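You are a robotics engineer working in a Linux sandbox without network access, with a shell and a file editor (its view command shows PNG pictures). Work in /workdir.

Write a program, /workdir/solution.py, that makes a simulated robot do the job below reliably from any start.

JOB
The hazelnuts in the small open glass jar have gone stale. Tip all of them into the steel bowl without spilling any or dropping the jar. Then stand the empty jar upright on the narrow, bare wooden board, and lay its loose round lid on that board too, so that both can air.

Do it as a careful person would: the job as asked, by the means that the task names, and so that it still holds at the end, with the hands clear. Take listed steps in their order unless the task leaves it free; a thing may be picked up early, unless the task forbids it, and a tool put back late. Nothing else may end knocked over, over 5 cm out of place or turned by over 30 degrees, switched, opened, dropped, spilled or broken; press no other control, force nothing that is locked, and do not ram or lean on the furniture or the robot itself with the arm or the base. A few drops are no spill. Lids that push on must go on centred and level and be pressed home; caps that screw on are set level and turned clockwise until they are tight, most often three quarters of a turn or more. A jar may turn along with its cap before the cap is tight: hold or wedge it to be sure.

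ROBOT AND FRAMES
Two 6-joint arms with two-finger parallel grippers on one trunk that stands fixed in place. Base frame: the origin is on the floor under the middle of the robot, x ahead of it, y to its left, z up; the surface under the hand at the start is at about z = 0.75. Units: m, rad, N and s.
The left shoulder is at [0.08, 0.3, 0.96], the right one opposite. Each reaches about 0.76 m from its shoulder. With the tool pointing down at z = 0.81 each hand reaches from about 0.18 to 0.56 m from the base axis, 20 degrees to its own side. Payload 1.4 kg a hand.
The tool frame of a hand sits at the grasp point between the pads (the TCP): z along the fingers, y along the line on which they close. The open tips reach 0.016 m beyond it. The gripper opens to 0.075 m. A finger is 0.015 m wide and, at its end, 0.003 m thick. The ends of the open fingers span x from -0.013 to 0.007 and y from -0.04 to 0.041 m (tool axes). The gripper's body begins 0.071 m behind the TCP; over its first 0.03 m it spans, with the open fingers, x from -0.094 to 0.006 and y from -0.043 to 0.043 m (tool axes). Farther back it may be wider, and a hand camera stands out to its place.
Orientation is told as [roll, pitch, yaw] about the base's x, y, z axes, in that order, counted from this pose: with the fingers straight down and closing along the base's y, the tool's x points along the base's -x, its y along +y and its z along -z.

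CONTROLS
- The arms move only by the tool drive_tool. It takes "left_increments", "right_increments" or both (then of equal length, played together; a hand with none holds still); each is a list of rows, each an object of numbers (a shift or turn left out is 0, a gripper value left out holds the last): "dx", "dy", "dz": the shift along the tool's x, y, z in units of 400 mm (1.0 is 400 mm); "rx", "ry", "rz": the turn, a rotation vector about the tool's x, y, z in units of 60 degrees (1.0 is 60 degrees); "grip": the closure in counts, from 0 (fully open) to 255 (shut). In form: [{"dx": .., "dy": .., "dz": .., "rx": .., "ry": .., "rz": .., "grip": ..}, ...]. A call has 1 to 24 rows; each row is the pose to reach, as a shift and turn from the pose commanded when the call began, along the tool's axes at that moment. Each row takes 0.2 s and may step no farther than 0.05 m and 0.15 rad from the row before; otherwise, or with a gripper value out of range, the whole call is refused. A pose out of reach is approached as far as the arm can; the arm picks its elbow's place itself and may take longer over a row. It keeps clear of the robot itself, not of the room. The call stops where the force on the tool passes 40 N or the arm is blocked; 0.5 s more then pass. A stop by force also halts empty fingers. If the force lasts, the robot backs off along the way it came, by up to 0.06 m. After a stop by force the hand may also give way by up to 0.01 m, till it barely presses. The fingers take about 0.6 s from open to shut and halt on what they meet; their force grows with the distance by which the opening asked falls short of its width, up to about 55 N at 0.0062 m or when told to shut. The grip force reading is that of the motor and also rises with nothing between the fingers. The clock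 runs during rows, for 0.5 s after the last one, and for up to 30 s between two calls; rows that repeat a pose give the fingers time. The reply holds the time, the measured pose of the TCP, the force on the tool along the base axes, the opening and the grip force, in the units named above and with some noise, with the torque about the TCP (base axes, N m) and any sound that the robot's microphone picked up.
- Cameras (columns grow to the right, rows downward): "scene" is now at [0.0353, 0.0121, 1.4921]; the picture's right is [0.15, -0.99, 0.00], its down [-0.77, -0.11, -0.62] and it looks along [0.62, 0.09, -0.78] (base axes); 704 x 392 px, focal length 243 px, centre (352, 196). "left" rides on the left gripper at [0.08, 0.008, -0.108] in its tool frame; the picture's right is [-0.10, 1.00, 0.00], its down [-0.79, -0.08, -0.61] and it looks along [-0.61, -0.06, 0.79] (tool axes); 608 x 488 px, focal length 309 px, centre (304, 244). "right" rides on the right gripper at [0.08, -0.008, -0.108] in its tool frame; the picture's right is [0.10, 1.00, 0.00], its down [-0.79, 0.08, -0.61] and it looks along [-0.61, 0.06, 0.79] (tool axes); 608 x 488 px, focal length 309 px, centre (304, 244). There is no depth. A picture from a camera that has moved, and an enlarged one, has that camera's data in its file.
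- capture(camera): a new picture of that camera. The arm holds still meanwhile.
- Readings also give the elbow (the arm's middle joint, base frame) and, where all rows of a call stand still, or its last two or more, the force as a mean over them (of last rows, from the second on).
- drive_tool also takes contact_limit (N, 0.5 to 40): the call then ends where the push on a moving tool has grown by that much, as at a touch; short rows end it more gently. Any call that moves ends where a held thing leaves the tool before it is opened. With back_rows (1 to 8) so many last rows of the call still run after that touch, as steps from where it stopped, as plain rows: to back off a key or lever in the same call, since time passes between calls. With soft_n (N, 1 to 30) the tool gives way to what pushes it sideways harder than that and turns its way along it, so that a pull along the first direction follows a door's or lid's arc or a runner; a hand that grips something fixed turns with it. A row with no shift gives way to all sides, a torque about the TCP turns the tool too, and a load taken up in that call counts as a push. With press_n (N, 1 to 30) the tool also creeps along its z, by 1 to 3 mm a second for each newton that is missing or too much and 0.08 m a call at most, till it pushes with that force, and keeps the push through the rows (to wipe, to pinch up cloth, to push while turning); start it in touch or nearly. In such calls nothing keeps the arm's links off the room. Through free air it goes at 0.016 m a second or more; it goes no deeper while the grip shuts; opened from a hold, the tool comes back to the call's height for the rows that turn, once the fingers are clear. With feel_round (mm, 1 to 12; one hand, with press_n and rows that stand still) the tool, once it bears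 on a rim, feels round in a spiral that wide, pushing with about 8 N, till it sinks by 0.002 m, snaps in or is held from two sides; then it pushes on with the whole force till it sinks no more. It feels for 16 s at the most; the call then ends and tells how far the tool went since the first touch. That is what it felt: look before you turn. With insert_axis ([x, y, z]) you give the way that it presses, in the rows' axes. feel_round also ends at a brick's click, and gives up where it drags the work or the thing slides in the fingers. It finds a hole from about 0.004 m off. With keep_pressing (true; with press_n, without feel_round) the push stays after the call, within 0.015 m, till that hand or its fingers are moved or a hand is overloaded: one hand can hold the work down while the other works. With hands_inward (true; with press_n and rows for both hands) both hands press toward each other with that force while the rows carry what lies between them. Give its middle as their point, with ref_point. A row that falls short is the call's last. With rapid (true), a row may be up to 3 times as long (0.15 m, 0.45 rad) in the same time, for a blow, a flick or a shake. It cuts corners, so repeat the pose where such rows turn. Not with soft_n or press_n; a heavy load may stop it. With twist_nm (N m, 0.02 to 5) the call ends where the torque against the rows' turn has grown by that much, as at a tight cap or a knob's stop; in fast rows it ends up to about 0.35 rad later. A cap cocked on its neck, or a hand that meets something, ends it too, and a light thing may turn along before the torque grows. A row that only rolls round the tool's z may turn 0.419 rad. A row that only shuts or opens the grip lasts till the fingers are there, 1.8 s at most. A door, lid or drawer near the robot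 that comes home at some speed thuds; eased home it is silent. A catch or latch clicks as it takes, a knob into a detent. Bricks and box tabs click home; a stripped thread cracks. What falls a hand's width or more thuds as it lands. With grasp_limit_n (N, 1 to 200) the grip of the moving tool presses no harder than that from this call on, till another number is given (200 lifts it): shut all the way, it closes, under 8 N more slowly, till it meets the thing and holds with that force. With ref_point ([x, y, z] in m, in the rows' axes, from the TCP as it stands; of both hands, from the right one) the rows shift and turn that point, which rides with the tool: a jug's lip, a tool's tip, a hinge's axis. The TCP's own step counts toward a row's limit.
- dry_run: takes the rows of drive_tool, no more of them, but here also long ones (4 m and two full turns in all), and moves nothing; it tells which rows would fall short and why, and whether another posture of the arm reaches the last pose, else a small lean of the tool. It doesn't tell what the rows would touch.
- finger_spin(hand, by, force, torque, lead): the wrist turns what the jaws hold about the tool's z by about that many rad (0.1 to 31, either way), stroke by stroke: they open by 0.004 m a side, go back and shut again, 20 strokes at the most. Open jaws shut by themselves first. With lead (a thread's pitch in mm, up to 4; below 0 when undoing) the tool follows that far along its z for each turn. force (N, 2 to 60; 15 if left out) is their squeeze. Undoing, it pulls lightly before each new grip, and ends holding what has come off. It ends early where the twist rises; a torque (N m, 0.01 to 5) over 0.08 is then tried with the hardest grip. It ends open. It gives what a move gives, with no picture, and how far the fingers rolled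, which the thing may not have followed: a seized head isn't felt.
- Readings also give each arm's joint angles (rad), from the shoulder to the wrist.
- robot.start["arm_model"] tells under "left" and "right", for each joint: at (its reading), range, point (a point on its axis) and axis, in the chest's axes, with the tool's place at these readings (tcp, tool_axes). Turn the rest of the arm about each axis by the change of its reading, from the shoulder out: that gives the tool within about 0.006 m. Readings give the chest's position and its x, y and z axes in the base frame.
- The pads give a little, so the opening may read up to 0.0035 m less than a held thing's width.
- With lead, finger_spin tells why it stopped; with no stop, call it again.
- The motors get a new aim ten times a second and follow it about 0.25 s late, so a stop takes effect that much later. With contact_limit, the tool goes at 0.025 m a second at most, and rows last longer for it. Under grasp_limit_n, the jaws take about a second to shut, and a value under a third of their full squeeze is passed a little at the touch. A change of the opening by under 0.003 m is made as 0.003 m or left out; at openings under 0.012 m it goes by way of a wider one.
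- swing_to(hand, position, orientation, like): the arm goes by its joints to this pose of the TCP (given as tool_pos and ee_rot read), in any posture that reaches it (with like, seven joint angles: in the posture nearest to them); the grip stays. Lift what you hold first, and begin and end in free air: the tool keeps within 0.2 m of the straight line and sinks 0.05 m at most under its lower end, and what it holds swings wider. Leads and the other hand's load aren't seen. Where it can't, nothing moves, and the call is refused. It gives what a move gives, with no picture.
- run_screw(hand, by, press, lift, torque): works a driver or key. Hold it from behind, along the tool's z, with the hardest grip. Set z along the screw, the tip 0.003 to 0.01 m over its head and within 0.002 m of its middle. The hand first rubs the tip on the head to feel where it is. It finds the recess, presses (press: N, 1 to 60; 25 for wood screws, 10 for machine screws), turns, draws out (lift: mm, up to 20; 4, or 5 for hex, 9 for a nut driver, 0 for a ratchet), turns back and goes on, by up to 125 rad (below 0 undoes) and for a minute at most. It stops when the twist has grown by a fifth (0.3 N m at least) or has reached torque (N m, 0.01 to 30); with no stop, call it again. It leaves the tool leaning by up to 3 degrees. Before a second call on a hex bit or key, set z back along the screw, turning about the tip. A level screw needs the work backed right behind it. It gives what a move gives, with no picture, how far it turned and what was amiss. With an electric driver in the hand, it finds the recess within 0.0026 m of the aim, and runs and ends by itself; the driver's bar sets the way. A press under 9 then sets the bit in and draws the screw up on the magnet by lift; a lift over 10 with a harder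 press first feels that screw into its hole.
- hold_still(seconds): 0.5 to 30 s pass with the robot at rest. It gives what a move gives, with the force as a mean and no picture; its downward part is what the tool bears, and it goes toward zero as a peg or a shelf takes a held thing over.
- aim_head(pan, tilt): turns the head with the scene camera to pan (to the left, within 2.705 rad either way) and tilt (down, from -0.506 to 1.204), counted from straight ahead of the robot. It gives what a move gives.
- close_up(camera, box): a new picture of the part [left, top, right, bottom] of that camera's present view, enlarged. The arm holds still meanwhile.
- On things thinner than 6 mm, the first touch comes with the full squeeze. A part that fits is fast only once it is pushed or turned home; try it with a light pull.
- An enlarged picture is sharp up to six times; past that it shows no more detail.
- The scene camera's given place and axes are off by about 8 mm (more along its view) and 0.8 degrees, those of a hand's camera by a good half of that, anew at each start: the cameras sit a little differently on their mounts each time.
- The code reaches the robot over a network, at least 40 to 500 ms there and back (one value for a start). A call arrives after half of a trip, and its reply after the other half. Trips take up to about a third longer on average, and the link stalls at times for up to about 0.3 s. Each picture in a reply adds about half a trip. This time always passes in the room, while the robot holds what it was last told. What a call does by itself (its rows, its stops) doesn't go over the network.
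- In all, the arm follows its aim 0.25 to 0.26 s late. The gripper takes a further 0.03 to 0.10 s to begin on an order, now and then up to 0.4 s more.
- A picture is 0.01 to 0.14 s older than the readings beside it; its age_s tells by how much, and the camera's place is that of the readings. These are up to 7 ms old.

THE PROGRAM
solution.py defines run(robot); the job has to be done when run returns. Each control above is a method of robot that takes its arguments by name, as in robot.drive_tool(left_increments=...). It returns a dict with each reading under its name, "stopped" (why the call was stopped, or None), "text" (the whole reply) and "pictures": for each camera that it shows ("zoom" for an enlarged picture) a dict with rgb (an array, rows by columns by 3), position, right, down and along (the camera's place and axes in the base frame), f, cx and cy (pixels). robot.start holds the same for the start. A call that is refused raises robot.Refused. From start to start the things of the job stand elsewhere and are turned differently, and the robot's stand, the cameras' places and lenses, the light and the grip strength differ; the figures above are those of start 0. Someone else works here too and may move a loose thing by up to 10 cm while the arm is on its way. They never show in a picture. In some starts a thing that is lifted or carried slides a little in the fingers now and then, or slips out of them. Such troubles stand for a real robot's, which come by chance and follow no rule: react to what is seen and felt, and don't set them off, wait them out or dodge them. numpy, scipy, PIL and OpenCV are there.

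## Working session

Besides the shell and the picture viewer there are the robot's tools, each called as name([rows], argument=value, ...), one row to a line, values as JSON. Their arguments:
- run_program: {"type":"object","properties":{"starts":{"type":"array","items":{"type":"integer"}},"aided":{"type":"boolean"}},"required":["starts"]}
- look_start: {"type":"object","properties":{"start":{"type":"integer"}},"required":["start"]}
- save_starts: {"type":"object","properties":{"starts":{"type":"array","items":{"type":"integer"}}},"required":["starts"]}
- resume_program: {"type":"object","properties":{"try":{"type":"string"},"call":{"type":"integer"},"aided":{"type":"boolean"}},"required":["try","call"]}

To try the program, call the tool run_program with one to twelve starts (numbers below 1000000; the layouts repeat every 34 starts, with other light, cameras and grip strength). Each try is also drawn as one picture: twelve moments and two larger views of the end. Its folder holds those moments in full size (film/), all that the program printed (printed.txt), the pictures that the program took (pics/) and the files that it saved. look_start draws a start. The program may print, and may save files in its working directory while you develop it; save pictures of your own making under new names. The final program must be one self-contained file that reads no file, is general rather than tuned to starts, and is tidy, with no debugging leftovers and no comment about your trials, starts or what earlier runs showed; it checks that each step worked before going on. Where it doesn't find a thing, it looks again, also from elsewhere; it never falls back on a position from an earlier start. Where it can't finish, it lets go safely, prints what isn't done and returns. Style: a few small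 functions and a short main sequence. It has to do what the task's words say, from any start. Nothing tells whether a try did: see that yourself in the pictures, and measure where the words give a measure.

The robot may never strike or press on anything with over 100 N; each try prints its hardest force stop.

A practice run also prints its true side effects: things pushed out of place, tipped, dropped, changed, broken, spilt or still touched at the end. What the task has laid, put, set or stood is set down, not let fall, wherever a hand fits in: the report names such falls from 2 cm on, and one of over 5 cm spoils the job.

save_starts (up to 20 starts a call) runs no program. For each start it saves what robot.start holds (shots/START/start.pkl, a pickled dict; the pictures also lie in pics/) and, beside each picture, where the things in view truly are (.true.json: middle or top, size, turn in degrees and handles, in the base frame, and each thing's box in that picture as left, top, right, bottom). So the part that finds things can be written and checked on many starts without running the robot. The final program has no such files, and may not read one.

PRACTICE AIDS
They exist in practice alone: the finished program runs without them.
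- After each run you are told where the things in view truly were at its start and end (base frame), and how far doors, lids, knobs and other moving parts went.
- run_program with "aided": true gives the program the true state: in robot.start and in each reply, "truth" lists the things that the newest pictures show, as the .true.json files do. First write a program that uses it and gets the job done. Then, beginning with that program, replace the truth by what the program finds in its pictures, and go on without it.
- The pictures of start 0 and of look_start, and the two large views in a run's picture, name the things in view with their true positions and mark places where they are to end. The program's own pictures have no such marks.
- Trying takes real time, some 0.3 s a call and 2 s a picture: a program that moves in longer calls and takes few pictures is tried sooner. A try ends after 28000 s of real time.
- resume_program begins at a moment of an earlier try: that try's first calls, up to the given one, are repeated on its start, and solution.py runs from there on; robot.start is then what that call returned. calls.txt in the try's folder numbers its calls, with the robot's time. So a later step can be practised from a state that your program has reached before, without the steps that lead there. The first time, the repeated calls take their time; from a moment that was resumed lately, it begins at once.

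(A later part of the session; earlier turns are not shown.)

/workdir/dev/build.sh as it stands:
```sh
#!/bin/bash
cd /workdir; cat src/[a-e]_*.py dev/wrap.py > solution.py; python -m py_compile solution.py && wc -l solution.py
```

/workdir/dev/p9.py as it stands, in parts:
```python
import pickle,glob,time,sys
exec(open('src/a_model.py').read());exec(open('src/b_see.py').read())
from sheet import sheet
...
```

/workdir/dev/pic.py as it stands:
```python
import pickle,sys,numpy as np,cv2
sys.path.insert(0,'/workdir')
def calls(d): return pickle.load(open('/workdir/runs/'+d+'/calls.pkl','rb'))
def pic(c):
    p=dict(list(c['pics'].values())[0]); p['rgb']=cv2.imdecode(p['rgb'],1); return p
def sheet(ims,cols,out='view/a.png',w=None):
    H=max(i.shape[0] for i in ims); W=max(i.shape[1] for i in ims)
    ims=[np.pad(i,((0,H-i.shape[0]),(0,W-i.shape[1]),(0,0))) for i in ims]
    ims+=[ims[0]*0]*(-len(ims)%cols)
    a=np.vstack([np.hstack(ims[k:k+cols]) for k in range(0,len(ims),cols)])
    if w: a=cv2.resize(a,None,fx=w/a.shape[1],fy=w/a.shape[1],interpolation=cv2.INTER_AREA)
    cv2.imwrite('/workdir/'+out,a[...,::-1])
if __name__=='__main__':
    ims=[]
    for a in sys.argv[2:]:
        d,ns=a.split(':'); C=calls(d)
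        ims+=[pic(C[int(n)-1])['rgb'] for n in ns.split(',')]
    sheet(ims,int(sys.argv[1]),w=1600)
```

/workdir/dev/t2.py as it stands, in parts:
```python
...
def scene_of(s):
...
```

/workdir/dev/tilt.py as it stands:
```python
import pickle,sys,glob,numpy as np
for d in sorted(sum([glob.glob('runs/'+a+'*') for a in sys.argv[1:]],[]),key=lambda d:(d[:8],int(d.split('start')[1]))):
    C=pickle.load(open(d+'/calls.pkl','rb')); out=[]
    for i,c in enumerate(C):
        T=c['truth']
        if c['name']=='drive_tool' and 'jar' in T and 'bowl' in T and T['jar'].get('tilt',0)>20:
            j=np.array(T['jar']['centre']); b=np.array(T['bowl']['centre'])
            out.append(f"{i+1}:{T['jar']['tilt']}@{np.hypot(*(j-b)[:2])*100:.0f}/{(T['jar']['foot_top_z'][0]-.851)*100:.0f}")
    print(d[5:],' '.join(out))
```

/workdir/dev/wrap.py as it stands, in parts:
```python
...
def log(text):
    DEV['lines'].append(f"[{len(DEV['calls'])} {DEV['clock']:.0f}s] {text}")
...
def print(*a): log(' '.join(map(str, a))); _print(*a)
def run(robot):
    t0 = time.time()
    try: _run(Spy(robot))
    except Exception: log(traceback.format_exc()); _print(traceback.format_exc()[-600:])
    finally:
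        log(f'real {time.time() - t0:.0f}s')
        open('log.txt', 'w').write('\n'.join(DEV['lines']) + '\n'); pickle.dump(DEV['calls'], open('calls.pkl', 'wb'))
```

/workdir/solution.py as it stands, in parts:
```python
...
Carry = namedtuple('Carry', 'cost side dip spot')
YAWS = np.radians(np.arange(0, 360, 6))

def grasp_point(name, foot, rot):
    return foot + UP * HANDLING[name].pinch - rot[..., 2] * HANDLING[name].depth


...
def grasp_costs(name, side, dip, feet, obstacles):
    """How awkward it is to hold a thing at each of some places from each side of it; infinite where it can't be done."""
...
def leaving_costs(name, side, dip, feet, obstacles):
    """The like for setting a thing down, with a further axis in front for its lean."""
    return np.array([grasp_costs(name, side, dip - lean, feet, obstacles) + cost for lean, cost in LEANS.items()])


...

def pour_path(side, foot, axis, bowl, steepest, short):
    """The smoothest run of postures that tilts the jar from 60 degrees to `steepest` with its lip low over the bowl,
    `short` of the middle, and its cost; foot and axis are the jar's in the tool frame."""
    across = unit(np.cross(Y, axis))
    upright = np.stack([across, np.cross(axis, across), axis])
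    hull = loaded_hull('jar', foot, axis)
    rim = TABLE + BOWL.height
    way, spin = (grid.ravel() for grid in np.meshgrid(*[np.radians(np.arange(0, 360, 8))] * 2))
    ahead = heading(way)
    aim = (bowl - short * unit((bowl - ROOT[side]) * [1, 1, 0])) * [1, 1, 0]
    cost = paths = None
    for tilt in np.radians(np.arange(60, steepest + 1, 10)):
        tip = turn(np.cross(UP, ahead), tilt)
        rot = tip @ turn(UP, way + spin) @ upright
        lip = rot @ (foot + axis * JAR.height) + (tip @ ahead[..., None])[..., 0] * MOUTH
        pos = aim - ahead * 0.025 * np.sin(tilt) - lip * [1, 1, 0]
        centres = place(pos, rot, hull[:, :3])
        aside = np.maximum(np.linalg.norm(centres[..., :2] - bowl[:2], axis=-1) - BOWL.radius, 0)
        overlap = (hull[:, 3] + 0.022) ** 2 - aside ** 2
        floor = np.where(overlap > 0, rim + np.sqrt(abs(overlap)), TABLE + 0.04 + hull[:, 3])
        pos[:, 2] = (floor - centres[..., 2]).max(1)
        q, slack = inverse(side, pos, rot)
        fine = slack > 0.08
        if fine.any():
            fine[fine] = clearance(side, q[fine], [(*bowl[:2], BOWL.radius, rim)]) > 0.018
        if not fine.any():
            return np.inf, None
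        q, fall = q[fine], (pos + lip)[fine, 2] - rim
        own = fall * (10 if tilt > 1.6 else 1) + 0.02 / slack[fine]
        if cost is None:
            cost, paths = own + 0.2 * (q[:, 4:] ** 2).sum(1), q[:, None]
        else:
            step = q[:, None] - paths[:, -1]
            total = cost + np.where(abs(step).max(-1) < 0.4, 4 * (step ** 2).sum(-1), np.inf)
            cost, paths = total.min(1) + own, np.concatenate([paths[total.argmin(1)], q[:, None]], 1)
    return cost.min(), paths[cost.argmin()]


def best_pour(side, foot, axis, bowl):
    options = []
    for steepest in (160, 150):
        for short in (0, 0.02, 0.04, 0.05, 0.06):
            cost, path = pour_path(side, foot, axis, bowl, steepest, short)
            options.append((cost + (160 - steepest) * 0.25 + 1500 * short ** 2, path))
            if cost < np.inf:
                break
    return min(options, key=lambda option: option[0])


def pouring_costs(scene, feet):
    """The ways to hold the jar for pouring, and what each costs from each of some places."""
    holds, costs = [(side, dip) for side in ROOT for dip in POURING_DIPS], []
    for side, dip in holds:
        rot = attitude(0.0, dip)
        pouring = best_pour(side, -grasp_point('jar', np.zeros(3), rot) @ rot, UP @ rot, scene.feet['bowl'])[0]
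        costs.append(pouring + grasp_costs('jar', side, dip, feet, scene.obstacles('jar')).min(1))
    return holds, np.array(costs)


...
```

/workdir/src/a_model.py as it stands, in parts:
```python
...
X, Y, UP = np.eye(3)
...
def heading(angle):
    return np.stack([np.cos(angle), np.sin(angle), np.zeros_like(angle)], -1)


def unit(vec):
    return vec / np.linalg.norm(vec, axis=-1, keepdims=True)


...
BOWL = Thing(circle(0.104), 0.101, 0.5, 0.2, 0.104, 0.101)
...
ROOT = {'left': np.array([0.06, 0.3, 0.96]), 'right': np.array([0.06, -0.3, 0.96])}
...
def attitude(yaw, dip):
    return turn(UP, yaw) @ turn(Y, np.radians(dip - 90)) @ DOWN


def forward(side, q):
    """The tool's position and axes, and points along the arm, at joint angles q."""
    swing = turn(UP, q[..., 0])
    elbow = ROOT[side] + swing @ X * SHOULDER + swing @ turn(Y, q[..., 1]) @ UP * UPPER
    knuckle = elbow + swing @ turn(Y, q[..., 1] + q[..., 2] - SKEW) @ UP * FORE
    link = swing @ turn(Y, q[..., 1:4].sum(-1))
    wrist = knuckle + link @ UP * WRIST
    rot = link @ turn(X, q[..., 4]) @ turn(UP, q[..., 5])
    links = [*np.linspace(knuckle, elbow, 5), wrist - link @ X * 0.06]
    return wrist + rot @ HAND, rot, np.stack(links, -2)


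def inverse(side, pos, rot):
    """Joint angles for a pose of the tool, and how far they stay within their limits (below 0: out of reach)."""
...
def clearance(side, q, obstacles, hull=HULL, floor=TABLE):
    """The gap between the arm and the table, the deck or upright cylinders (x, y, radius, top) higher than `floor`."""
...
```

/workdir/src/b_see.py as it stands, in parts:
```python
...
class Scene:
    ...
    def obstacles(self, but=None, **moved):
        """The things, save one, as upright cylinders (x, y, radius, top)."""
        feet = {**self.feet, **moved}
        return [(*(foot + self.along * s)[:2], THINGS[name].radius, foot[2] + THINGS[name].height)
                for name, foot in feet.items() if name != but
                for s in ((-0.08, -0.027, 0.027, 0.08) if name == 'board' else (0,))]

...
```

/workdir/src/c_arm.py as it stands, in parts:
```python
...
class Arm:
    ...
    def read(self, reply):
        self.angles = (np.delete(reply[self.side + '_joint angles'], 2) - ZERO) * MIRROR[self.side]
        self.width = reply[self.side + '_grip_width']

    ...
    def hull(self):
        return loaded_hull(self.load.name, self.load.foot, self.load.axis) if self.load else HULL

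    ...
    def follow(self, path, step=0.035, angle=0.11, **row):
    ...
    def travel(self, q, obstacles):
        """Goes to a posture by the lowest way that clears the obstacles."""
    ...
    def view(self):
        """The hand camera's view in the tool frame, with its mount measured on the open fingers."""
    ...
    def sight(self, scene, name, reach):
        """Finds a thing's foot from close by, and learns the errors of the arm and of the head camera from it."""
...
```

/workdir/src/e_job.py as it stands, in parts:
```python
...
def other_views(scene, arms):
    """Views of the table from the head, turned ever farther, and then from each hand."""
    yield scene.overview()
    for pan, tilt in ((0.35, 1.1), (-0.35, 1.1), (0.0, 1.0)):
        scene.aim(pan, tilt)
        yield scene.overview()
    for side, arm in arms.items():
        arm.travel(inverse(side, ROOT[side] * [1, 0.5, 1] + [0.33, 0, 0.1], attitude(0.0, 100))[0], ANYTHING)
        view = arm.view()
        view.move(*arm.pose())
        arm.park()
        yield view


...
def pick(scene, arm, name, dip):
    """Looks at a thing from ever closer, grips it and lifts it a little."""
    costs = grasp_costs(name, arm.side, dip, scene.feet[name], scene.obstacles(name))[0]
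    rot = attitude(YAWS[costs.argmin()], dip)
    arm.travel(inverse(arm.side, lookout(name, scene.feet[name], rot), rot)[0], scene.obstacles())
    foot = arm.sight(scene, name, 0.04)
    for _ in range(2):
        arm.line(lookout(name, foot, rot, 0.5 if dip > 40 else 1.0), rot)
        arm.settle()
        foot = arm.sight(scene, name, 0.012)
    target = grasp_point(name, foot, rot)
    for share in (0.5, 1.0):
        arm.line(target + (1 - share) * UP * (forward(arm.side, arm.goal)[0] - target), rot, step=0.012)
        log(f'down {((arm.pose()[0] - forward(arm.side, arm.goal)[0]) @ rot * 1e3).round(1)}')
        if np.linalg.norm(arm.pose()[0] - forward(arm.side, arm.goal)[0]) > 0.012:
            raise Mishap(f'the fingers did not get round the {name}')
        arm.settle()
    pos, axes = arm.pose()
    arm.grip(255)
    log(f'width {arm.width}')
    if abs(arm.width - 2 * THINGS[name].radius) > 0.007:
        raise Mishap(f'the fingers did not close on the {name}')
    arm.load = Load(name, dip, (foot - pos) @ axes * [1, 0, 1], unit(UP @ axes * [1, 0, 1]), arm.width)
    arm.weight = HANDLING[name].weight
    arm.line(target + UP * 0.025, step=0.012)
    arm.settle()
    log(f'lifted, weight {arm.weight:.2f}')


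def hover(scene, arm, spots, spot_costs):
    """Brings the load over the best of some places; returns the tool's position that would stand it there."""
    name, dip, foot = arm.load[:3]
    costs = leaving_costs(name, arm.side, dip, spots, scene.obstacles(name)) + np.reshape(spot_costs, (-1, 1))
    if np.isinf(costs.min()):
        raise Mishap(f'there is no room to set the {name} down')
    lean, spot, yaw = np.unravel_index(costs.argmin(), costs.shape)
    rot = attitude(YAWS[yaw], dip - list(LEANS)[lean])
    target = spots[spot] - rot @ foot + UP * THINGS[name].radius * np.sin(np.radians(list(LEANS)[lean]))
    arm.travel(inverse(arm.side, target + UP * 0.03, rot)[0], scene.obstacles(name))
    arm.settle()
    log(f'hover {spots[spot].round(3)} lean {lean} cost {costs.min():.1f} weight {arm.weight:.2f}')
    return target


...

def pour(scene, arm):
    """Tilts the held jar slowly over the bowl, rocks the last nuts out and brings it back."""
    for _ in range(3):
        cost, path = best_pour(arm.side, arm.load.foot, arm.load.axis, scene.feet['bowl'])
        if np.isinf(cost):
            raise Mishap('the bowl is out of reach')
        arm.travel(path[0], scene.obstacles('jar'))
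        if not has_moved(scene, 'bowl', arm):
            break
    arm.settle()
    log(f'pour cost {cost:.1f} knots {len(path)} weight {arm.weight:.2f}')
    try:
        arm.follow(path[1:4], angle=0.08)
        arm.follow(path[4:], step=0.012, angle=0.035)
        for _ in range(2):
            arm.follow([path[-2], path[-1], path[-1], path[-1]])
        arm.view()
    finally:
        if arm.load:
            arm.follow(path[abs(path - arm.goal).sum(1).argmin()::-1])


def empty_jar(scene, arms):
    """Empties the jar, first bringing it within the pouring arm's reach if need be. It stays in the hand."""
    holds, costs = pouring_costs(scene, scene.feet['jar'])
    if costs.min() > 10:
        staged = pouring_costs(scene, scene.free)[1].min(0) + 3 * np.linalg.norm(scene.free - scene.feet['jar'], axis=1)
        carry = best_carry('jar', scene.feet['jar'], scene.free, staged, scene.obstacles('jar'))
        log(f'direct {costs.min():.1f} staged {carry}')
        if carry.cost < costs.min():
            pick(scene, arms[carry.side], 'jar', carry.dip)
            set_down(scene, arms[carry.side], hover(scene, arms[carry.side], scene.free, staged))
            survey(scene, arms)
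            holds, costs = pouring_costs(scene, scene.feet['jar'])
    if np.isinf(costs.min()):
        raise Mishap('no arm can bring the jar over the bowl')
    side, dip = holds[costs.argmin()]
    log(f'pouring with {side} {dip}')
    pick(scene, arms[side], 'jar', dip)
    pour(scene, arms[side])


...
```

```bash
cd /workdir; python - <<'E'
p='src/d_plan.py'; s=open(p).read()
s=s.replace('''def pour_path(side, foot, axis, bowl, steepest, short):
    """The smoothest run of postures that tilts the jar from 60 degrees to `steepest` with its lip low over the bowl,
    `short` of the middle, and its cost; foot and axis are the jar's in the tool frame."""''','''def pour_path(side, foot, axis, roll, bowl, steepest, short):
    """The smoothest run of postures that tilts the jar from 60 degrees to `steepest` with its lip low over the bowl,
    `short` of the middle, and its cost. The jar is held at foot and axis in the tool frame, the wrist rolled by `roll`."""''')
s=s.replace("overlap = (hull[:, 3] + 0.022) ** 2","overlap = (hull[:, 3] + ROOM) ** 2")
s=s.replace("""            cost, paths = own + 0.2 * (q[:, 4:] ** 2).sum(1), q[:, None]""","""            cost, paths = own + np.where(abs(q[:, 5] - roll) < 0.8, 0.2 * (q[:, 4:] ** 2).sum(1), np.inf), q[:, None]""")
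s=s.replace("def best_pour(side, foot, axis, bowl):","def best_pour(side, foot, axis, roll, bowl):").replace("pour_path(side, foot, axis, bowl, steepest, short)\n","pour_path(side, foot, axis, roll, bowl, steepest, short)\n")
s=s.replace("UP @ rot, scene.feet['bowl'])[0]","UP @ rot, 1.8, scene.feet['bowl'])[0]")
s=s.replace("YAWS = np.radians","ROOM = 0.022\nYAWS = np.radians")
open(p,'w').write(s)
p='src/e_job.py'; s=open(p).read()
s=s.replace("arm.load.axis, scene.feet['bowl'])","arm.load.axis, arm.goal[5], scene.feet['bowl'])")
open(p,'w').write(s)
E
cat > dev/t6.py <<'E'
import sys; sys.path.insert(0,'dev')
from t2 import *
for s in range(34):
    sc=scene_of(s)
    if len(sc.feet)<4: continue
    h,c=pouring_costs(sc,sc.feet['jar'])
    if c.min()>50: print(s,'staged'); continue
    side,dip=h[c.argmin()]
    costs=grasp_costs('jar',side,dip,sc.feet['jar'],sc.obstacles('jar'))[0]
    rot=attitude(YAWS[costs.argmin()],dip); tp=grasp_point('jar',sc.feet['jar'],rot)
    q=inverse(side,tp+UP*.025,rot)[0]; foot=(sc.feet['jar']-tp)@rot; axis=UP@rot
    cost,path=best_pour(side,foot,axis,q[5],sc.feet['bowl'])
    tl=np.degrees(np.arccos((forward(side,np.linspace(q,path[0],30))[1]@axis)[:,2]))
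    print(s,side,dip,f'{c.min():.1f} {cost:.1f}',np.degrees(q).round(0),np.degrees(path[0]).round(0),np.degrees(path[7]).round(0),len(path),tl.max().round(0))
E
time python dev/t6.py
```

```text
0 left 154 7.8 6.7 [-57.  58.  82.  35. -64.  96.] [-28.  44.  77.  10. -24.  89.] [-23.  42.  92. -29. -34.  25.] 11 60.0
1 left 154 7.8 6.6 [-54.  64.  69.  35. -63. 103.] [-27.  31. 100.   1. -23.  90.] [-21.  31. 111. -38. -32.  25.] 11 nan
2 left 154 7.7 6.6 [  3.  38. 126.  34.  62. -69.] [ 43.  22. 108.  10.  23. -83.] [ 35.  20. 125. -36.  31. -18.] 11 nan
3 left 154 7.9 6.8 [-57.  51.  96.  27. -64.  97.] [-26.  44.  79.   7. -16.  96.] [-21.  44.  90. -30. -24.  27.] 11 nan
4 right 154 8.3 7.2 [ 37.  48. 102.  32.  64. -88.] [  58.   60.   62.   -7.   14. -107.] [ 48.  54.  71. -22. -12. -36.] 11 60.0
5 right 154 8.3 7.2 [ 47.  55.  88.  36.  64. -91.] [  49.   60.   62.   -7.   13. -107.] [ 39.  54.  70. -21. -13. -36.] 11 60.0
6 left 154 7.7 6.6 [  2.  36. 131.  30.  63. -72.] [ 25.  29.  97.  13.  22. -85.] [ 18.  27. 114. -33.  30. -18.] 11 60.0
7 left 154 8.3 6.7 [-51.  73.  51.  37. -62. 111.] [-21.  42.  82.   6. -19.  94.] [-16.  41.  94. -31. -27.  27.] 11 nan
8 staged
9 staged
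10 right 147 11.6 10.3 [ 13.  72.  48.  41. -55. 113.] [ 32.  71.  43.  -4.  -2. 112.] [ 37.  68.  51. -27.  -1.  37.] 11 nan
11 left 154 8.2 7.1 [-17.  47. 104.  30.  64. -88.] [  -8.   62.   58.   -4.   19. -104.] [-18.  53.  73. -23.  -6. -34.] 11 60.0
12 left 154 8.2 7.1 [-55.  52.  93.  36. -64.  89.] [-32.  62.  58.  -4. -19. 104.] [-22.  53.  72. -23.   6.  34.] 11 60.0
13 left 154 8.2 7.0 [ -20.   70.   57.   36.   63. -109.] [  15.   58.   66.   -7.   25. -101.] [  5.  47.  84. -28.   0. -33.] 11 60.0
14 left 154 7.8 6.7 [ -7.  42. 115.  32.  64. -80.] [  4.  46.  75.  11.  24. -89.] [ -1.  43.  90. -28.  34. -24.] 11 60.0
15 left 147 8.7 7.5 [-53.  67.  58.  35. -55. 113.] [-25.  45.  81.  -1. -14.  97.] [-22.  46.  89. -37. -29.  29.] 11 nan
16 left 154 8.1 6.7 [-56.  70.  57.  34. -62. 112.] [-32.  46.  74.  10. -21.  92.] [-27.  45.  88. -28. -30.  26.] 11 nan
17 left 154 8.3 6.7 [ -15.   42.  117.    3.   62. -111.] [ -1.  41.  84.   6.  20. -93.] [ -7.  40.  96. -32.  28. -26.] 11 60.0
18 left 154 10.8 9.7 [-56.  48. 103.  34. -64.  84.] [-27.  73.  36.   5.  -7. 110.] [-20.  69.  60. -40.   7.  45.] 11 nan
19 right 154 7.9 6.8 [ 18.  50.  98.  33.  64. -89.] [ 50.  45.  77.   7.  16. -96.] [ 45.  44.  88. -29.  24. -28.] 11 60.0
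20 left 154 7.8 6.7 [-48.  53.  91.  35. -64.  91.] [-14.  43.  79.  10. -25.  88.] [ -9.  41.  94. -30. -36.  24.] 11 60.0
21 left 154 7.9 6.7 [-50.  68.  60.  44. -64.  98.] [-22.  42.  81.   9. -25.  88.] [-17.  40.  95. -30. -35.  24.] 11 60.0
22 left 154 7.9 6.6 [-58.  67.  64.  34. -63. 107.] [-29.  33.  96.   3. -25.  88.] [-23.  33. 108. -36. -34.  24.] 11 nan
23 staged
24 left 154 7.9 6.7 [-54.  69.  59.  39. -63. 104.] [-30.  41.  84.   5. -19.  94.] [-24.  40.  95. -32. -27.  27.] 11 nan
25 left 154 8.9 7.8 [-51.  59.  80.  36. -64.  96.] [-19.  64.  53.  -3.  -0. 113.] [-11.  63.  55. -20.  19.  40.] 11 60.0
26 left 154 7.8 6.7 [-44.  44. 111.  29. -64.  86.] [-15.  40.  84.   8. -26.  87.] [-10.  38.  99. -32. -37.  24.] 11 60.0
27 left 154 7.8 6.6 [-42.  62.  74.  33. -63. 103.] [-19.  24. 105.  10. -23.  84.] [-11.  22. 122. -36. -31.  18.] 11 60.0/workdir/dev/t6.py:13: RuntimeWarning: invalid value encountered in arccos
  tl=np.degrees(np.arccos((forward(side,np.linspace(q,path[0],30))[1]@axis)[:,2]))
Traceback (most recent call last):
  File "/workdir/dev/t6.py", line 13, in <module>
    tl=np.degrees(np.arccos((forward(side,np.linspace(q,path[0],30))[1]@axis)[:,2]))
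                                                        ~~~~^^^
TypeError: 'NoneType' object is not subscriptable

real	0m30.817s
user	0m30.141s
sys	0m0.455s
```

```bash
cd /workdir; sed -i 's/np.where(abs(q\[:, 5\] - roll) < 0.8,/np.where(q[:, 5] * roll > 0,/' src/d_plan.py; sed -i 's/np.arccos((forward(side,np.linspace(q,path\[0\],30))\[1\]@axis)\[:,2\])/np.arccos(np.clip((forward(side,np.linspace(q,path[0],30))[1]@axis)[:,2],-1,1))/; s/for s in range(34)/for s in map(int,sys.argv[1:])/' dev/t6.py; python dev/t6.py 1 2 3 10 18 25 28 29 30 31 32 33
```

```text
1 left 154 7.8 6.6 [-54.  64.  69.  35. -63. 103.] [-27.  31. 100.   1. -23.  90.] [-21.  31. 111. -38. -32.  25.] 11 60.0
2 left 154 7.7 6.6 [  3.  38. 126.  34.  62. -69.] [ 43.  22. 108.  10.  23. -83.] [ 35.  20. 125. -36.  31. -18.] 11 60.0
3 left 154 7.9 6.8 [-57.  51.  96.  27. -64.  97.] [-26.  44.  79.   7. -16.  96.] [-21.  44.  90. -30. -24.  27.] 11 60.0
10 right 147 11.6 10.3 [ 13.  72.  48.  41. -55. 113.] [ 32.  71.  43.  -4.  -2. 112.] [ 37.  68.  51. -27.  -1.  37.] 11 60.0
18 left 154 10.8 9.7 [-56.  48. 103.  34. -64.  84.] [-27.  73.  36.   5.  -7. 110.] [-20.  69.  60. -40.   7.  45.] 11 60.0
25 left 154 8.9 7.8 [-51.  59.  80.  36. -64.  96.] [-19.  64.  53.  -3.  -0. 113.] [-11.  63.  55. -20.  19.  40.] 11 60.0Traceback (most recent call last):
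  File "/workdir/dev/t6.py", line 13, in <module>
    tl=np.degrees(np.arccos(np.clip((forward(side,np.linspace(q,path[0],30))[1]@axis)[:,2],-1,1)))
                                                                ~~~~^^^
TypeError: 'NoneType' object is not subscriptable
```

```bash
cd /workdir; python - <<'E'
import sys; sys.path.insert(0,'dev')
from t2 import *
for s in (28,):
    sc=scene_of(s); print(sc.feet)
    h,c=pouring_costs(sc,sc.feet['jar']); print(h,c)
    side,dip=h[c.argmin()]
    costs=grasp_costs('jar',side,dip,sc.feet['jar'],sc.obstacles('jar'))[0]; print(costs)
    rot=attitude(YAWS[costs.argmin()],dip); tp=grasp_point('jar',sc.feet['jar'],rot)
    q=inverse(side,tp+UP*.025,rot)[0]; foot=(sc.feet['jar']-tp)@rot; axis=UP@rot; print(np.degrees(q))
    for roll in (1,-1):
      for short in (0,.02,.04,.05,.06): print(roll,short,[pour_path(side,foot,axis,roll,sc.feet['bowl'],st,short)[0] for st in (150,160)])
E
```

```text
{'jar': array([ 0.58, -0.2 ,  0.75]), 'bowl': array([0.7 , 0.18, 0.75]), 'board': array([ 0.79, -0.27,  0.75]), 'lid': array([ 0.53, -0.31,  0.75])}
[('left', 147), ('left', 154), ('right', 147), ('right', 154)] [[  inf]
 [  inf]
 [  inf]
 [12.66]]
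[ inf  inf  inf  inf  inf  inf  inf  inf  inf  inf  inf  inf  inf  inf  inf  inf  inf  inf  inf  inf 1.27 1.19  inf  inf  inf  inf  inf  inf  inf  inf  inf  inf  inf
  inf  inf  inf  inf  inf  inf  inf  inf  inf  inf  inf  inf  inf  inf  inf  inf  inf  inf  inf  inf  inf  inf  inf  inf  inf  inf  inf]
[  29.53   62.4    72.53   32.06   63.26 -104.51]
1 0 [inf, inf]
1 0.02 [inf, inf]
1 0.04 [inf, inf]
1 0.05 [inf, inf]
1 0.06 [np.float64(5.530143698113536), np.float64(6.071658226632525)]
-1 0 [inf, inf]
-1 0.02 [inf, inf]
-1 0.04 [inf, inf]
-1 0.05 [inf, inf]
-1 0.06 [np.float64(inf), np.float64(inf)]
```

```bash
cd /workdir; python - <<'E'
p='src/d_plan.py'; s=open(p).read()
s=s.replace("""    way, spin = (grid.ravel() for grid in np.meshgrid(*[np.radians(np.arange(0, 360, 8))] * 2))
    ahead = heading(way)
    aim = (bowl - short * unit((bowl - ROOT[side]) * [1, 1, 0])) * [1, 1, 0]
""","""    outward, circuit = bearing(side, bowl), np.radians(np.arange(0, 360, 7.5))
    way, spin = (grid.ravel() for grid in np.meshgrid(outward + circuit, circuit))
    ahead = heading(way)
    aim = (bowl - short * heading(outward)) * [1, 1, 0]
""")
s=s.replace("ROOM = 0.022","ROOM = 0.06")
open(p,'w').write(s)
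p='src/a_model.py'; s=open(p).read()
s=s.replace('''def forward(side, q):''','''def bearing(side, point):
    return np.arctan2(point[1] - ROOT[side][1], point[0] - ROOT[side][0])


def forward(side, q):''')
open(p,'w').write(s)
p='src/e_job.py'; s=open(p).read()
s=s.replace('''def pour(scene, arm):''','''def size_up_bowl(scene, arm):
    """Looks at the bowl with the empty hand, to learn how the arm errs out there."""
    rots = attitude(bearing(arm.side, scene.feet['bowl']), np.arange(90, 35, -5))
    q, slack = inverse(arm.side, scene.feet['bowl'] + UP * BOWL.level - rots @ [-0.03, 0, 0.2], rots)
    arm.travel(q[np.minimum(slack, 0.2).argmax()], scene.obstacles())
    arm.sight(scene, 'bowl', 0.04)


def pour(scene, arm):''')
s=s.replace("""    pick(scene, arms[side], 'jar', dip)
    pour(""","""    size_up_bowl(scene, arms[side])
    pick(scene, arms[side], 'jar', dip)
    pour(""")
s=s.replace("""    log(f'pour cost""","""    arm.view()
    log(f'pour cost""")
s=s.replace("""        arm.follow(path[4:], step=0.012, angle=0.035)
""","""        arm.view()
        arm.follow(path[4:8], step=0.012, angle=0.035)
        arm.view()
        arm.follow(path[8:], step=0.012, angle=0.035)
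""")
s=s.replace("""    pour(scene, arms[side])
""","""    arms[side].view()
    pour(scene, arms[side])
    raise SystemError
""")
s=s.replace("""    costs = leaving_costs(name, arm.side, dip, spots, scene.obstacles(name)) + np.reshape(spot_costs, (-1, 1))
""","""    costs = leaving_costs(name, arm.side, dip, spots, scene.obstacles(name)) + np.reshape(spot_costs, (-1, 1))
    rolls = inverse(arm.side, spots[:, None], attitude(YAWS, dip))[0][..., 5]
    costs[:, abs(rolls - arm.goal[5]) > 2] = np.inf  # rolling the wrist over would tip the load
""")
s=s.replace("foot = arm.sight(scene, name, 0.012)","foot = arm.sight(scene, name, 0.02)")
open(p,'w').write(s)
E
sed -i "s/except Exception: log(traceback/except SystemError: pass\n    except Exception: log(traceback/" dev/wrap.py
dev/build.sh; python dev/t6.py 18 28 29 30 31 32 33; python - <<'E'
import sys; sys.path.insert(0,'dev')
from t2 import *
for s in range(34):
    sc=scene_of(s); out=[]
    for side in ROOT:
        rots = attitude(bearing(side, sc.feet['bowl']), np.arange(90, 35, -5))
        q, slack = inverse(side, sc.feet['bowl'] + UP * BOWL.level - rots @ [-0.03, 0, 0.2], rots)
        k=np.minimum(slack,.2).argmax(); out.append((90-5*int(k),round(float(slack[k]),2), round(float(clearance(side,q[k],sc.obstacles())),2)))
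    print(s,out,end='; ')
E
```

```text
866 solution.py
18 left 154 15.0 13.8 [-56.  48. 103.  34. -64.  84.] [-25.  65.  43.   7.   1. 113.] [-20.  64.  52. -23.   5.  42.] 11 60.0
28 staged
29 left 154 10.9 9.8 [-53.  44. 110.  35. -64.  79.] [-16.  55.  61.   2. -25. 100.] [ -6.  44.  81. -23.   0.  34.] 11 60.0
30 left 154 10.5 9.3 [-48.  71.  54.  42. -63. 104.] [-28.  27.  91.  21. -23.  84.] [-21.  22. 112. -27. -30.  20.] 11 60.0
31 left 154 10.8 9.5 [-59.  73.  51.  41. -63. 106.] [-29.  41.  74.  16. -21.  92.] [-23.  38.  91. -25. -28.  27.] 11 60.0
32 left 154 10.5 9.4 [-16.  41. 119.  14.  64. -98.] [  9.  36.  82.  13.  22. -91.] [  4.  34.  98. -28.  28. -27.] 11 60.0
33 left 154 10.5 9.4 [  8.  41. 119.  36.  63. -72.] [  6.  31.  90.  10.  22. -91.] [  1.  32. 100. -27.  37. -24.] 11 60.0
0 [(65, 0.32, 0.15), (45, 0.45, 0.11)]; 1 [(70, 0.25, 0.16), (45, 0.54, 0.11)]; 2 [(70, 0.35, 0.16), (40, -0.53, 0.06)]; 3 [(60, 0.53, 0.14), (45, 0.31, 0.11)]; 4 [(70, 0.33, 0.16), (55, 0.26, 0.14)]; 5 [(65, 0.36, 0.15), (55, 0.23, 0.14)]; 6 [(70, 0.29, 0.16), (40, 0.05, 0.09)]; 7 [(65, 0.28, 0.15), (40, 0.36, 0.11)]; 8 [(70, 0.31, 0.16), (45, 0.5, 0.12)]; 9 [(60, 0.46, 0.14), (40, -0.28, 0.12)]; 10 [(65, 0.27, 0.15), (45, 0.27, 0.11)]; 11 [(55, 0.31, 0.14), (50, 0.24, 0.13)]; 12 [(55, 0.3, 0.14), (45, 0.47, 0.12)]; 13 [(55, 0.56, 0.14), (40, -0.47, 0.11)]; 14 [(65, 0.28, 0.15), (45, 0.43, 0.12)]; 15 [(60, 0.49, 0.14), (45, 0.3, 0.11)]; 16 [(60, 0.55, 0.14), (50, 0.32, 0.12)]; 17 [(65, 0.34, 0.15), (50, 0.46, 0.12)]; 18 [(40, 0.5, 0.11), (40, -0.01, 0.11)]; 19 [(65, 0.41, 0.15), (60, 0.48, 0.14)]; 20 [(65, 0.38, 0.15), (40, -0.13, 0.08)]; 21 [(65, 0.38, 0.15), (40, 0.39, 0.1)]; 22 [(70, 0.24, 0.16), (50, 0.29, 0.13)]; 23 [(65, 0.37, 0.15), (45, 0.28, 0.12)]; 24 [(65,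 0.32, 0.15), (50, 0.22, 0.11)]; 25 [(50, 0.28, 0.13), (40, -0.16, 0.08)]; 26 [(65, 0.42, 0.15), (40, 0.01, 0.08)]; 27 [(70, 0.34, 0.16), (45, 0.2, 0.12)]; 28 [(55, 0.48, 0.14), (40, 0.28, 0.11)]; 29 [(55, 0.55, 0.14), (40, -0.37, 0.09)]; 30 [(70, 0.29, 0.16), (50, 0.31, 0.12)]; 31 [(65, 0.27, 0.15), (45, 0.5, 0.12)]; 32 [(65, 0.39, 0.15), (40, 0.55, 0.08)]; 33 [(65, 0.44, 0.15), (50, 0.27, 0.12)]; 
```

```bash
cd /workdir; sed -i 's/q, fall = q\[fine\], (pos + lip)\[fine, 2\] - rim$/q, fall = q[fine], (pos + lip)[fine, 2] - rim - ROOM/' src/d_plan.py; sed -i 's/if costs.min() > 10:/if costs.min() > 8.4:/' src/e_job.py; dev/build.sh;  python dev/t6.py 0 4 5 6 16 18 25
```

```text
866 solution.py
0 left 154 6.1 5.0 [-57.  58.  82.  35. -64.  96.] [-28.  40.  77.  14. -21.  92.] [-22.  36.  93. -26. -28.  27.] 11 60.0
4 right 154 6.7 5.5 [ 37.  48. 102.  32.  64. -88.] [  59.   59.   54.    3.   16. -105.] [ 49.  51.  68. -17. -10. -36.] 11 60.0
5 right 154 6.7 5.6 [ 47.  55.  88.  36.  64. -91.] [  50.   60.   52.    4.   16. -105.] [ 40.  51.  67. -16. -10. -36.] 11 60.0
6 left 154 6.0 4.9 [  2.  36. 131.  30.  63. -72.] [ 25.  27.  91.  21.  23. -84.] [ 18.  22. 112. -27.  30. -20.] 11 60.0
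16 left 154 6.5 5.1 [-56.  70.  57.  34. -62. 112.] [-32.  44.  69.  17. -21.  92.] [-27.  40.  87. -23. -27.  27.] 11 60.0
18 left 154 10.5 9.4 [-56.  48. 103.  34. -64.  84.] [-25.  65.  43.   7.   1. 113.] [-20.  64.  52. -23.   5.  42.] 11 60.0
25 left 154 7.4 6.3 [-51.  59.  80.  36. -64.  96.] [-19.  62.  49.   4.   1. 113.] [-12.  59.  58. -24.  15.  43.] 11 60.0
```

run_program(starts=[6,16,5,0,4,18,13,25], aided=true)

```text
start 6: the program ran to its end; ended at 83 s after 55 calls; force stops 0; side effects: shelf jar tipped; shelf jar is still touched; picture: runs/013_start6/film.png
truly, at the start (base frame, m): hazelnuts jar middle [0.312, 0.139, 0.807], turned -13.0 degrees; mixing bowl middle [0.558, 0.358, 0.801], turned -74.0 degrees; serving board middle [0.585, -0.024, 0.756], turned 22.0 degrees; lid middle [0.33, -0.046, 0.757], turned -180.0 degrees
truly, at the end (base frame, m): hazelnuts jar middle [0.587, 0.432, 0.962], turned 11.0 degrees; mixing bowl middle [0.558, 0.358, 0.801], turned -73.0 degrees; serving board middle [0.585, -0.024, 0.756], turned 22.0 degrees; lid middle [0.33, -0.046, 0.757], turned -180.0 degrees

start 16: the program ran to its end; ended at 88 s after 56 calls; force stops 0; side effects: shelf jar tipped; shelf jar is still touched; picture: runs/013_start16/film.png
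truly, at the start (base frame, m): hazelnuts jar middle [0.509, -0.066, 0.807], turned -91.0 degrees; mixing bowl middle [0.63, 0.131, 0.801], turned -41.0 degrees; serving board middle [0.757, -0.166, 0.756], turned 88.0 degrees; lid middle [0.541, -0.3, 0.757], turned -180.0 degrees
truly, at the end (base frame, m): hazelnuts jar middle [0.645, 0.05, 0.979], turned -73.0 degrees; mixing bowl middle [0.63, 0.131, 0.801], turned -41.0 degrees; serving board middle [0.757, -0.166, 0.756], turned 88.0 degrees; lid middle [0.541, -0.3, 0.757], turned -180.0 degrees

start 5: the program ran to its end; ended at 88 s after 57 calls; force stops 0; side effects: shelf jar tipped; shelf jar is still touched; picture: runs/013_start5/film.png
truly, at the start (base frame, m): hazelnuts jar middle [0.481, -0.095, 0.807], turned 57.0 degrees; mixing bowl middle [0.6, 0.113, 0.801], turned -175.0 degrees; serving board middle [0.694, -0.145, 0.756], turned 101.0 degrees; lid middle [0.43, -0.297, 0.757], turned -180.0 degrees
truly, at the end (base frame, m): hazelnuts jar middle [0.578, 0.187, 0.969], turned 98.0 degrees; mixing bowl middle [0.6, 0.113, 0.801], turned -175.0 degrees; serving board middle [0.694, -0.145, 0.756], turned 101.0 degrees; lid middle [0.43, -0.297, 0.757], turned -180.0 degrees

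start 0: the program ran to its end; ended at 83 s after 56 calls; force stops 0; side effects: shelf jar tipped; shelf jar is still touched; picture: runs/013_start0/film.png
truly, at the start (base frame, m): hazelnuts jar middle [0.454, 0.004, 0.807], turned 56.0 degrees; mixing bowl middle [0.624, 0.182, 0.801], turned -139.0 degrees; serving board middle [0.487, -0.261, 0.756], turned -114.0 degrees; lid middle [0.257, -0.116, 0.757], turned 135.0 degrees
truly, at the end (base frame, m): hazelnuts jar middle [0.641, 0.101, 0.982], turned 45.0 degrees; mixing bowl middle [0.624, 0.182, 0.801], turned -139.0 degrees; serving board middle [0.487, -0.261, 0.756], turned -114.0 degrees; lid middle [0.257, -0.116, 0.757], turned 135.0 degrees

start 4: the program ran to its end; ended at 115 s after 56 calls; force stops 0; side effects: shelf jar tipped; shelf jar is still touched; picture: runs/013_start4/film.png
truly, at the start (base frame, m): hazelnuts jar middle [0.472, -0.205, 0.807], turned 83.0 degrees; mixing bowl middle [0.527, 0.19, 0.801], turned -71.0 degrees; serving board middle [0.658, -0.249, 0.756], turned -12.0 degrees; lid middle [0.48, -0.31, 0.757], turned -180.0 degrees
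truly, at the end (base frame, m): hazelnuts jar middle [0.497, 0.269, 0.971], turned 166.0 degrees; mixing bowl middle [0.527, 0.19, 0.801], turned -71.0 degrees; serving board middle [0.658, -0.249, 0.756], turned -12.0 degrees; lid middle [0.48, -0.31, 0.757], turned -180.0 degrees

start 18: the program ran to its end; ended at 94 s after 57 calls; force stops 0; side effects: shelf jar tipped; shelf jar is still touched; picture: runs/013_start18/film.png
truly, at the start (base frame, m): hazelnuts jar middle [0.409, 0.084, 0.807], turned 166.0 degrees; mixing bowl middle [0.803, 0.074, 0.801], turned 161.0 degrees; serving board middle [0.628, -0.232, 0.756], turned -149.0 degrees; lid middle [0.332, -0.135, 0.757], turned 135.0 degrees
truly, at the end (base frame, m): hazelnuts jar middle [0.745, 0.013, 0.969], turned 153.0 degrees; mixing bowl middle [0.803, 0.074, 0.801], turned 161.0 degrees; serving board middle [0.628, -0.232, 0.756], turned -149.0 degrees; lid middle [0.332, -0.135, 0.757], turned 135.0 degrees

start 13: the program ran to its end; ended at 82 s after 55 calls; force stops 0; side effects: shelf jar tipped; shelf jar is still touched; picture: runs/013_start13/film.png
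truly, at the start (base frame, m): hazelnuts jar middle [0.513, -0.049, 0.807], turned -74.0 degrees; mixing bowl middle [0.701, 0.303, 0.801], turned -176.0 degrees; serving board middle [0.73, -0.145, 0.756], turned 90.0 degrees; lid middle [0.544, -0.15, 0.757], turned -180.0 degrees
truly, at the end (base frame, m): hazelnuts jar middle [0.73, 0.38, 0.962], turned -16.0 degrees; mixing bowl middle [0.701, 0.303, 0.801], turned -176.0 degrees; serving board middle [0.73, -0.145, 0.756], turned 90.0 degrees; lid middle [0.544, -0.15, 0.757], turned -180.0 degrees

start 25: the program ran to its end; ended at 100 s after 57 calls; force stops 0; side effects: shelf jar tipped; shelf jar is still touched; picture: runs/013_start25/film.png
truly, at the start (base frame, m): hazelnuts jar middle [0.487, 0.042, 0.807], turned 104.0 degrees; mixing bowl middle [0.767, 0.168, 0.801], turned -45.0 degrees; serving board middle [0.509, -0.218, 0.756], turned 161.0 degrees; lid middle [0.33, -0.117, 0.757], turned 135.0 degrees
truly, at the end (base frame, m): hazelnuts jar middle [0.766, 0.086, 0.966], turned 73.0 degrees; mixing bowl middle [0.767, 0.168, 0.801], turned -45.0 degrees; serving board middle [0.509, -0.218, 0.756], turned 161.0 degrees; lid middle [0.33, -0.117, 0.757], turned 135.0 degrees
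```

```bash
cd /workdir; python dev/held.py 013 | cut -c1-260; python dev/tilt.py 013; for s in 0 4 5 6 13 16 18 25; do echo "== $s"; grep -E "sight|offset|track bowl" runs/013_start$s/log.txt | cut -d']' -f2- | tr '\n' '|' | tr -s ' '; echo; done
```

```text
013_start0 
   ('jar', 'left', 154) 35:t2+0[-13,5,0] 39:t59-0[-15,6,-0] 44:t90-0[-16,7,-1] 47:t110-0[-17,7,-1] 48:t131+0[-17,6,-1] 51:t161+1[-17,6,-2] 56:t62+0[-14,9,1]
013_start4 
   ('jar', 'right', 154) 35:t2-1[11,7,0] 39:t59+0[2,6,-4] 48:t131-1[3,6,-6] 51:t161-1[3,8,-6] 56:t61-0[5,5,-4]
013_start5 
   ('jar', 'right', 154) 36:t1-1[-3,-7,-3] 40:t59-1[-3,-9,-5] 49:t130-0[-7,-7,-5] 52:t161-0[-7,-6,-4] 57:t61-0[-3,-9,-5]
013_start6 
   ('jar', 'left', 154) 34:t0-0[12,6,1] 38:t59-1[7,0,1] 43:t89-2[7,3,-1] 46:t109-2[8,3,-3] 47:t130-3[8,5,-3] 50:t161-2[10,4,-6] 55:t60-1[7,0,-0]
013_start13 
   ('jar', 'left', 154) 34:t1-0[-15,9,-5] 38:t60-1[-20,13,-3] 46:t109-0[-20,12,-2] 47:t130-1[-19,12,-3] 50:t160-0[-19,12,-3] 55:t61-1[-20,10,-3]
013_start16 
   ('jar', 'left', 154) 35:t2+0[5,-8,-3] 39:t59+0[3,-8,-4] 47:t110-0[5,-10,-3] 48:t130-1[6,-11,-6] 51:t161-1[8,-11,-5] 56:t62+0[5,-5,-2]
013_start18 
   ('jar', 'left', 154) 36:t2-1[1,-6,-1] 40:t59-0[-4,-11,-3] 49:t130+0[-4,-12,-5] 52:t160-0[-3,-12,-5] 57:t61+0[-3,-8,-1]
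013_start25 
   ('jar', 'left', 154) 36:t2-1[6,2,-0] 40:t60+1[2,-0,-6] 49:t130+1[3,-0,-7] 52:t160+1[4,-2,-7] 57:t61+1[3,3,-4]
013_start0 39:59@8/4 41:60@8/4 44:90@8/6 47:110@7/5 48:131@5/7 51:162@1/13 52:162@0/13 53:162@1/13 56:62@8/6
013_start4 39:59@8/3 41:60@9/4 44:89@9/5 47:110@7/3 48:130@5/6 51:160@1/12 52:159@1/12 53:160@1/12 56:61@8/5
013_start5 40:58@7/3 42:60@8/4 45:89@8/6 48:109@7/3 49:130@5/5 52:161@1/12 53:161@1/12 54:161@1/12 57:61@8/6
013_start6 38:58@8/4 40:58@8/4 43:87@8/5 46:107@7/3 47:127@5/5 50:159@1/12 51:158@1/12 52:159@1/12 55:59@8/4
013_start13 38:59@9/5 40:59@9/4 43:88@9/5 46:109@7/4 47:129@5/5 50:160@1/12 51:159@1/11 52:159@1/11 55:60@8/5
013_start16 39:59@8/4 41:60@8/4 44:90@8/7 47:110@7/5 48:129@6/6 51:160@1/12 52:159@1/12 53:160@1/12 56:62@8/7
013_start18 40:59@9/3 42:60@9/3 45:89@9/4 48:111@8/4 49:130@6/6 52:160@5/10 53:159@5/10 54:159@5/9 57:61@8/5
013_start25 40:61@8/5 42:61@8/4 45:91@9/5 48:111@7/5 49:131@6/6 52:161@1/11 53:160@1/11 54:160@1/11 57:62@8/6
== 0
 track bowl [0.634 0.18 0.75 ] 0.48| sight bowl [-21.3 9.8 -12.3] [-0.6 4.3] 0.32| offset [-0.4 -0.3 -0.5 -2.4 -0.2 1.3] bias [-1.5 3.7 0. ] dz 0.3| sight jar [ 4.8 -5. 3.9] [-1.5 1.4] 0.35| offset [-0.5 -0.2 -0.2 -3. 0.4 2.1] bias [ 1.8 -3.2 0. ] dz 0.3| sight jar [ 0.7 -1.2 -0.4] [0. 2.5] 0.32| offset [-0.6 -0.3 -0.1 -3.1 0.3 1.5] bias [ 1.9 -4.9 0. ] dz -0.2| sight jar [ 1.2 1.5 -0.1] [1. 0.7] 0.32| offset [-0.7 -0.2 -0.1 -3.3 0.2 1.3] bias [ 3. -3.7 0. ] dz -0.1| track bowl [0.634 0.17 0.75 ] 0.16|
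== 4
 track bowl [0.529 0.188 0.75 ] 0.48| sight bowl [-4.1 14.2 19.3] [ 2.8 -1.2] 0.42| offset [-0.4 0.9 0.6 1. 0.8 -0.6] bias [-4.5 -0.3 0. ] dz 0.3| sight jar [ 1.2 0. -4.4] [4.1 1.4] 0.29| offset [-0.3 0.6 0.7 1.2 1.3 -0.2] bias [-2.9 -0.7 0. ] dz -1.4| sight jar [-2.6 -0.9 -1.1] [ 3.4 -1.4] 0.27| offset [-0.3 0.6 0.6 1.5 1.2 -0.8] bias [-5.7 -1.5 0. ] dz -0.7| sight jar [ 0.6 0.4 -3.3] [ 3.4 -0.6] 0.26| offset [-0.3 0.5 0.7 1.6 1.3 -1. ] bias [-5.4 -1.1 0. ] dz -2.5| track bowl [0.529 0.182 0.75 ] 0.18|
== 5
 track bowl [0.592 0.104 0.75 ] 0.51| sight bowl [17.9 8.6 -2.7] [-2.5 -3.3] 0.48| offset [-0.2 -0.8 -0. 1.6 -1.3 4.2] bias [7.2 7.6 0. ] dz -0.7| sight jar [-1.8 4.9 14.7] [0. 4.3] 0.27| offset [-0.6 -0.1 -0.1 0.6 -2.9 2.7] bias [ 5.2 12.7 0. ] dz 4.5| sight jar [ 1.9 -2.6 2.2] [2. 3.3] 0.27| offset [-0.6 0.1 -0.2 0.5 -2.8 2.8] bias [ 7.5 10.3 0. ] dz 1.5| sight jar [ 0. -0.4 1.8] [3.1 0.6] 0.27| offset [-0.6 0.2 -0.3 0.5 -2.7 2.6] bias [7.8 9.8 0. ] dz 1.4| track bowl [0.598 0.114 0.75 ] 0.17|
== 6
 track bowl [0.581 0.357 0.75 ] 0.49| sight bowl [-11.5 3.5 12.7] [ 2.3 -3.7] 0.46| offset [ 0. 1.2 0.4 -0.1 0.8 -0.9] bias [-14.6 -1.7 0. ] dz 0.3| sight jar [-8.3 1.5 -7.7] [ 4.5 -5.7] 0.29| offset [ 0.8 0.9 0.2 1.3 1.6 -1.5] bias [-23. 0.7 0. ] dz -1.8| sight jar [-2.9 -7.4 -9.4] [ 3.4 -1.8] 0.24| offset [ 0.9 0.6 0.4 1.6 2.4 -2. ] bias [-26.2 -7.6 0. ] dz -6.0| sight jar [-0.6 2.6 -2.9] [ 3.4 -1.4] 0.22| offset [ 1. 0.6 0.5 1.7 2.6 -2.3] bias [-26.5 -4.7 0. ] dz -2.0| track bowl [0.554 0.352 0.75 ] 0.49|
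== 13
 track bowl [0.677 0.316 0.75 ] 0.56| sight bowl [ 9.4 -12.2 -20. ] [1.1 4.5] 0.47| offset [ 0.7 -1.3 -0.4 -0.8 -0.1 -1.5] bias [20.1 -4.5 0. ] dz 0.1| sight jar [ 14.4 -14. -4.5] [6.9 6.1] 0.29| offset [-0.4 -0.9 -0.3 -2. 1.9 0.7] bias [ 29. -31.8 0. ] dz -0.1| sight jar [1.9 7.8 7.2] [2.7 0.7] 0.26| offset [-0.3 -0.5 -0.4 -2.7 1.6 0.9] bias [ 33.3 -23.4 0. ] dz 4.0| sight jar [1.4 2.6 4.7] [ 3.3 -2.9] 0.27| offset [-0.2 -0.3 -0.4 -3. 1.4 0.5] bias [ 35.9 -20.4 0. ] dz 2.9| track bowl [0.713 0.296 0.75 ] 0.55|
== 16
 track bowl [0.649 0.133 0.75 ] 0.50| sight bowl [-10.4 -8.9 13.4] [-2.6 -2.9] 0.48| offset [ 0.2 0.9 0.3 0.7 -1. 1.2] bias [-15.7 1.8 0. ] dz -0.2| sight jar [-4. -1.5 -2.6] [-1.9 3.3] 0.34| offset [ 0.3 0.5 0.4 1.4 -1. 1.1] bias [-20. 3. 0.] dz -0.4| sight jar [ 0.8 4.3 -2.6] [-1.5 2.1] 0.32| offset [ 0.3 0.5 0.3 1.5 -1.3 1.3] bias [-19.4 7.4 0. ] dz -1.3| sight jar [-0.5 -0.5 1.2] [-3.4 1.6] 0.31| offset [ 0.3 0.6 0.2 1.6 -1.4 1.7] bias [-19.6 7. 0. ] dz 0.9| track bowl [0.628 0.138 0.75 ] 0.16|
== 18
 track bowl [0.809 0.083 0.75 ] 0.53| sight bowl [ -2.3 -15.1 8.8] [-0.3 -2.2] 0.48| offset [ 0.6 0. 0.1 1.5 -0.5 -0.7] bias [-6.5 -2. 0. ] dz -0.6| sight jar [1.8 1.2 1.6] [2.9 0.6] 0.38| offset [ 0.7 0.2 0.1 1.2 -0.4 -0.8] bias [-4.1 -1.2 0. ] dz 0.4| sight jar [ 0.5 2.4 -0.6] [-1.1 0.4] 0.35| offset [ 0.7 0.2 0. 1.2 -0.6 -0.8] bias [-3.2 1.3 0. ] dz -0.3| sight jar [ 0.6 0.2 -1. ] [-2. 0.4] 0.34| offset [ 0.7 0.2 0. 1.2 -0.7 -0.8] bias [-2.5 1.5 0. ] dz -0.7| track bowl [0.752 0.11 0.75 ] 0.16|
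== 25
 track bowl [0.779 0.168 0.75 ] 0.50| sight bowl [-12.3 -5.8 9.3] [-0.9 -1.8] 0.51| offset [ 0.2 0.5 0. 0.7 -0.4 0.4] bias [-15.8 0.7 0. ] dz -0.3| sight jar [ 4.6 1.2 -8.2] [-1.1 1.6] 0.37| offset [-0.4 0.3 -0. 1. -1.6 -0.5] bias [-12.1 -1.6 0. ] dz -2.2| sight jar [ 1.3 1.5 -3.1] [0.4 2.5] 0.34| offset [-0.7 0.2 0.1 0.9 -2. -1. ] bias [-11.6 -1.6 0. ] dz -1.7| sight jar [-0.1 -0.2 -1.6] [-0.3 1.8] 0.33| offset [-0.8 0.2 0.1 0.8 -2.2 -1.2] bias [-12. -2.4 0. ] dz -1.1| track bowl [0.76 0.159 0.75 ] 0.15|
```

```bash
cd /workdir; python - <<'E'
import sys; sys.path.insert(0,'dev')
from pic import *
ims=[]
for s in (6,16,18):
    C=calls(f'013_start{s}')
    cs=[c for c in C if c['name']=='capture' and c['kw']['camera']!='scene']
    ims+=[pic(cs[k])['rgb'] for k in (0,4,5)]
    ims.append(pic([c for c in C if c['name']=='close_up'][-1])['rgb'][:488,60:668])
sheet(ims,4,w=1800)
E
```

```text
(no output)
```

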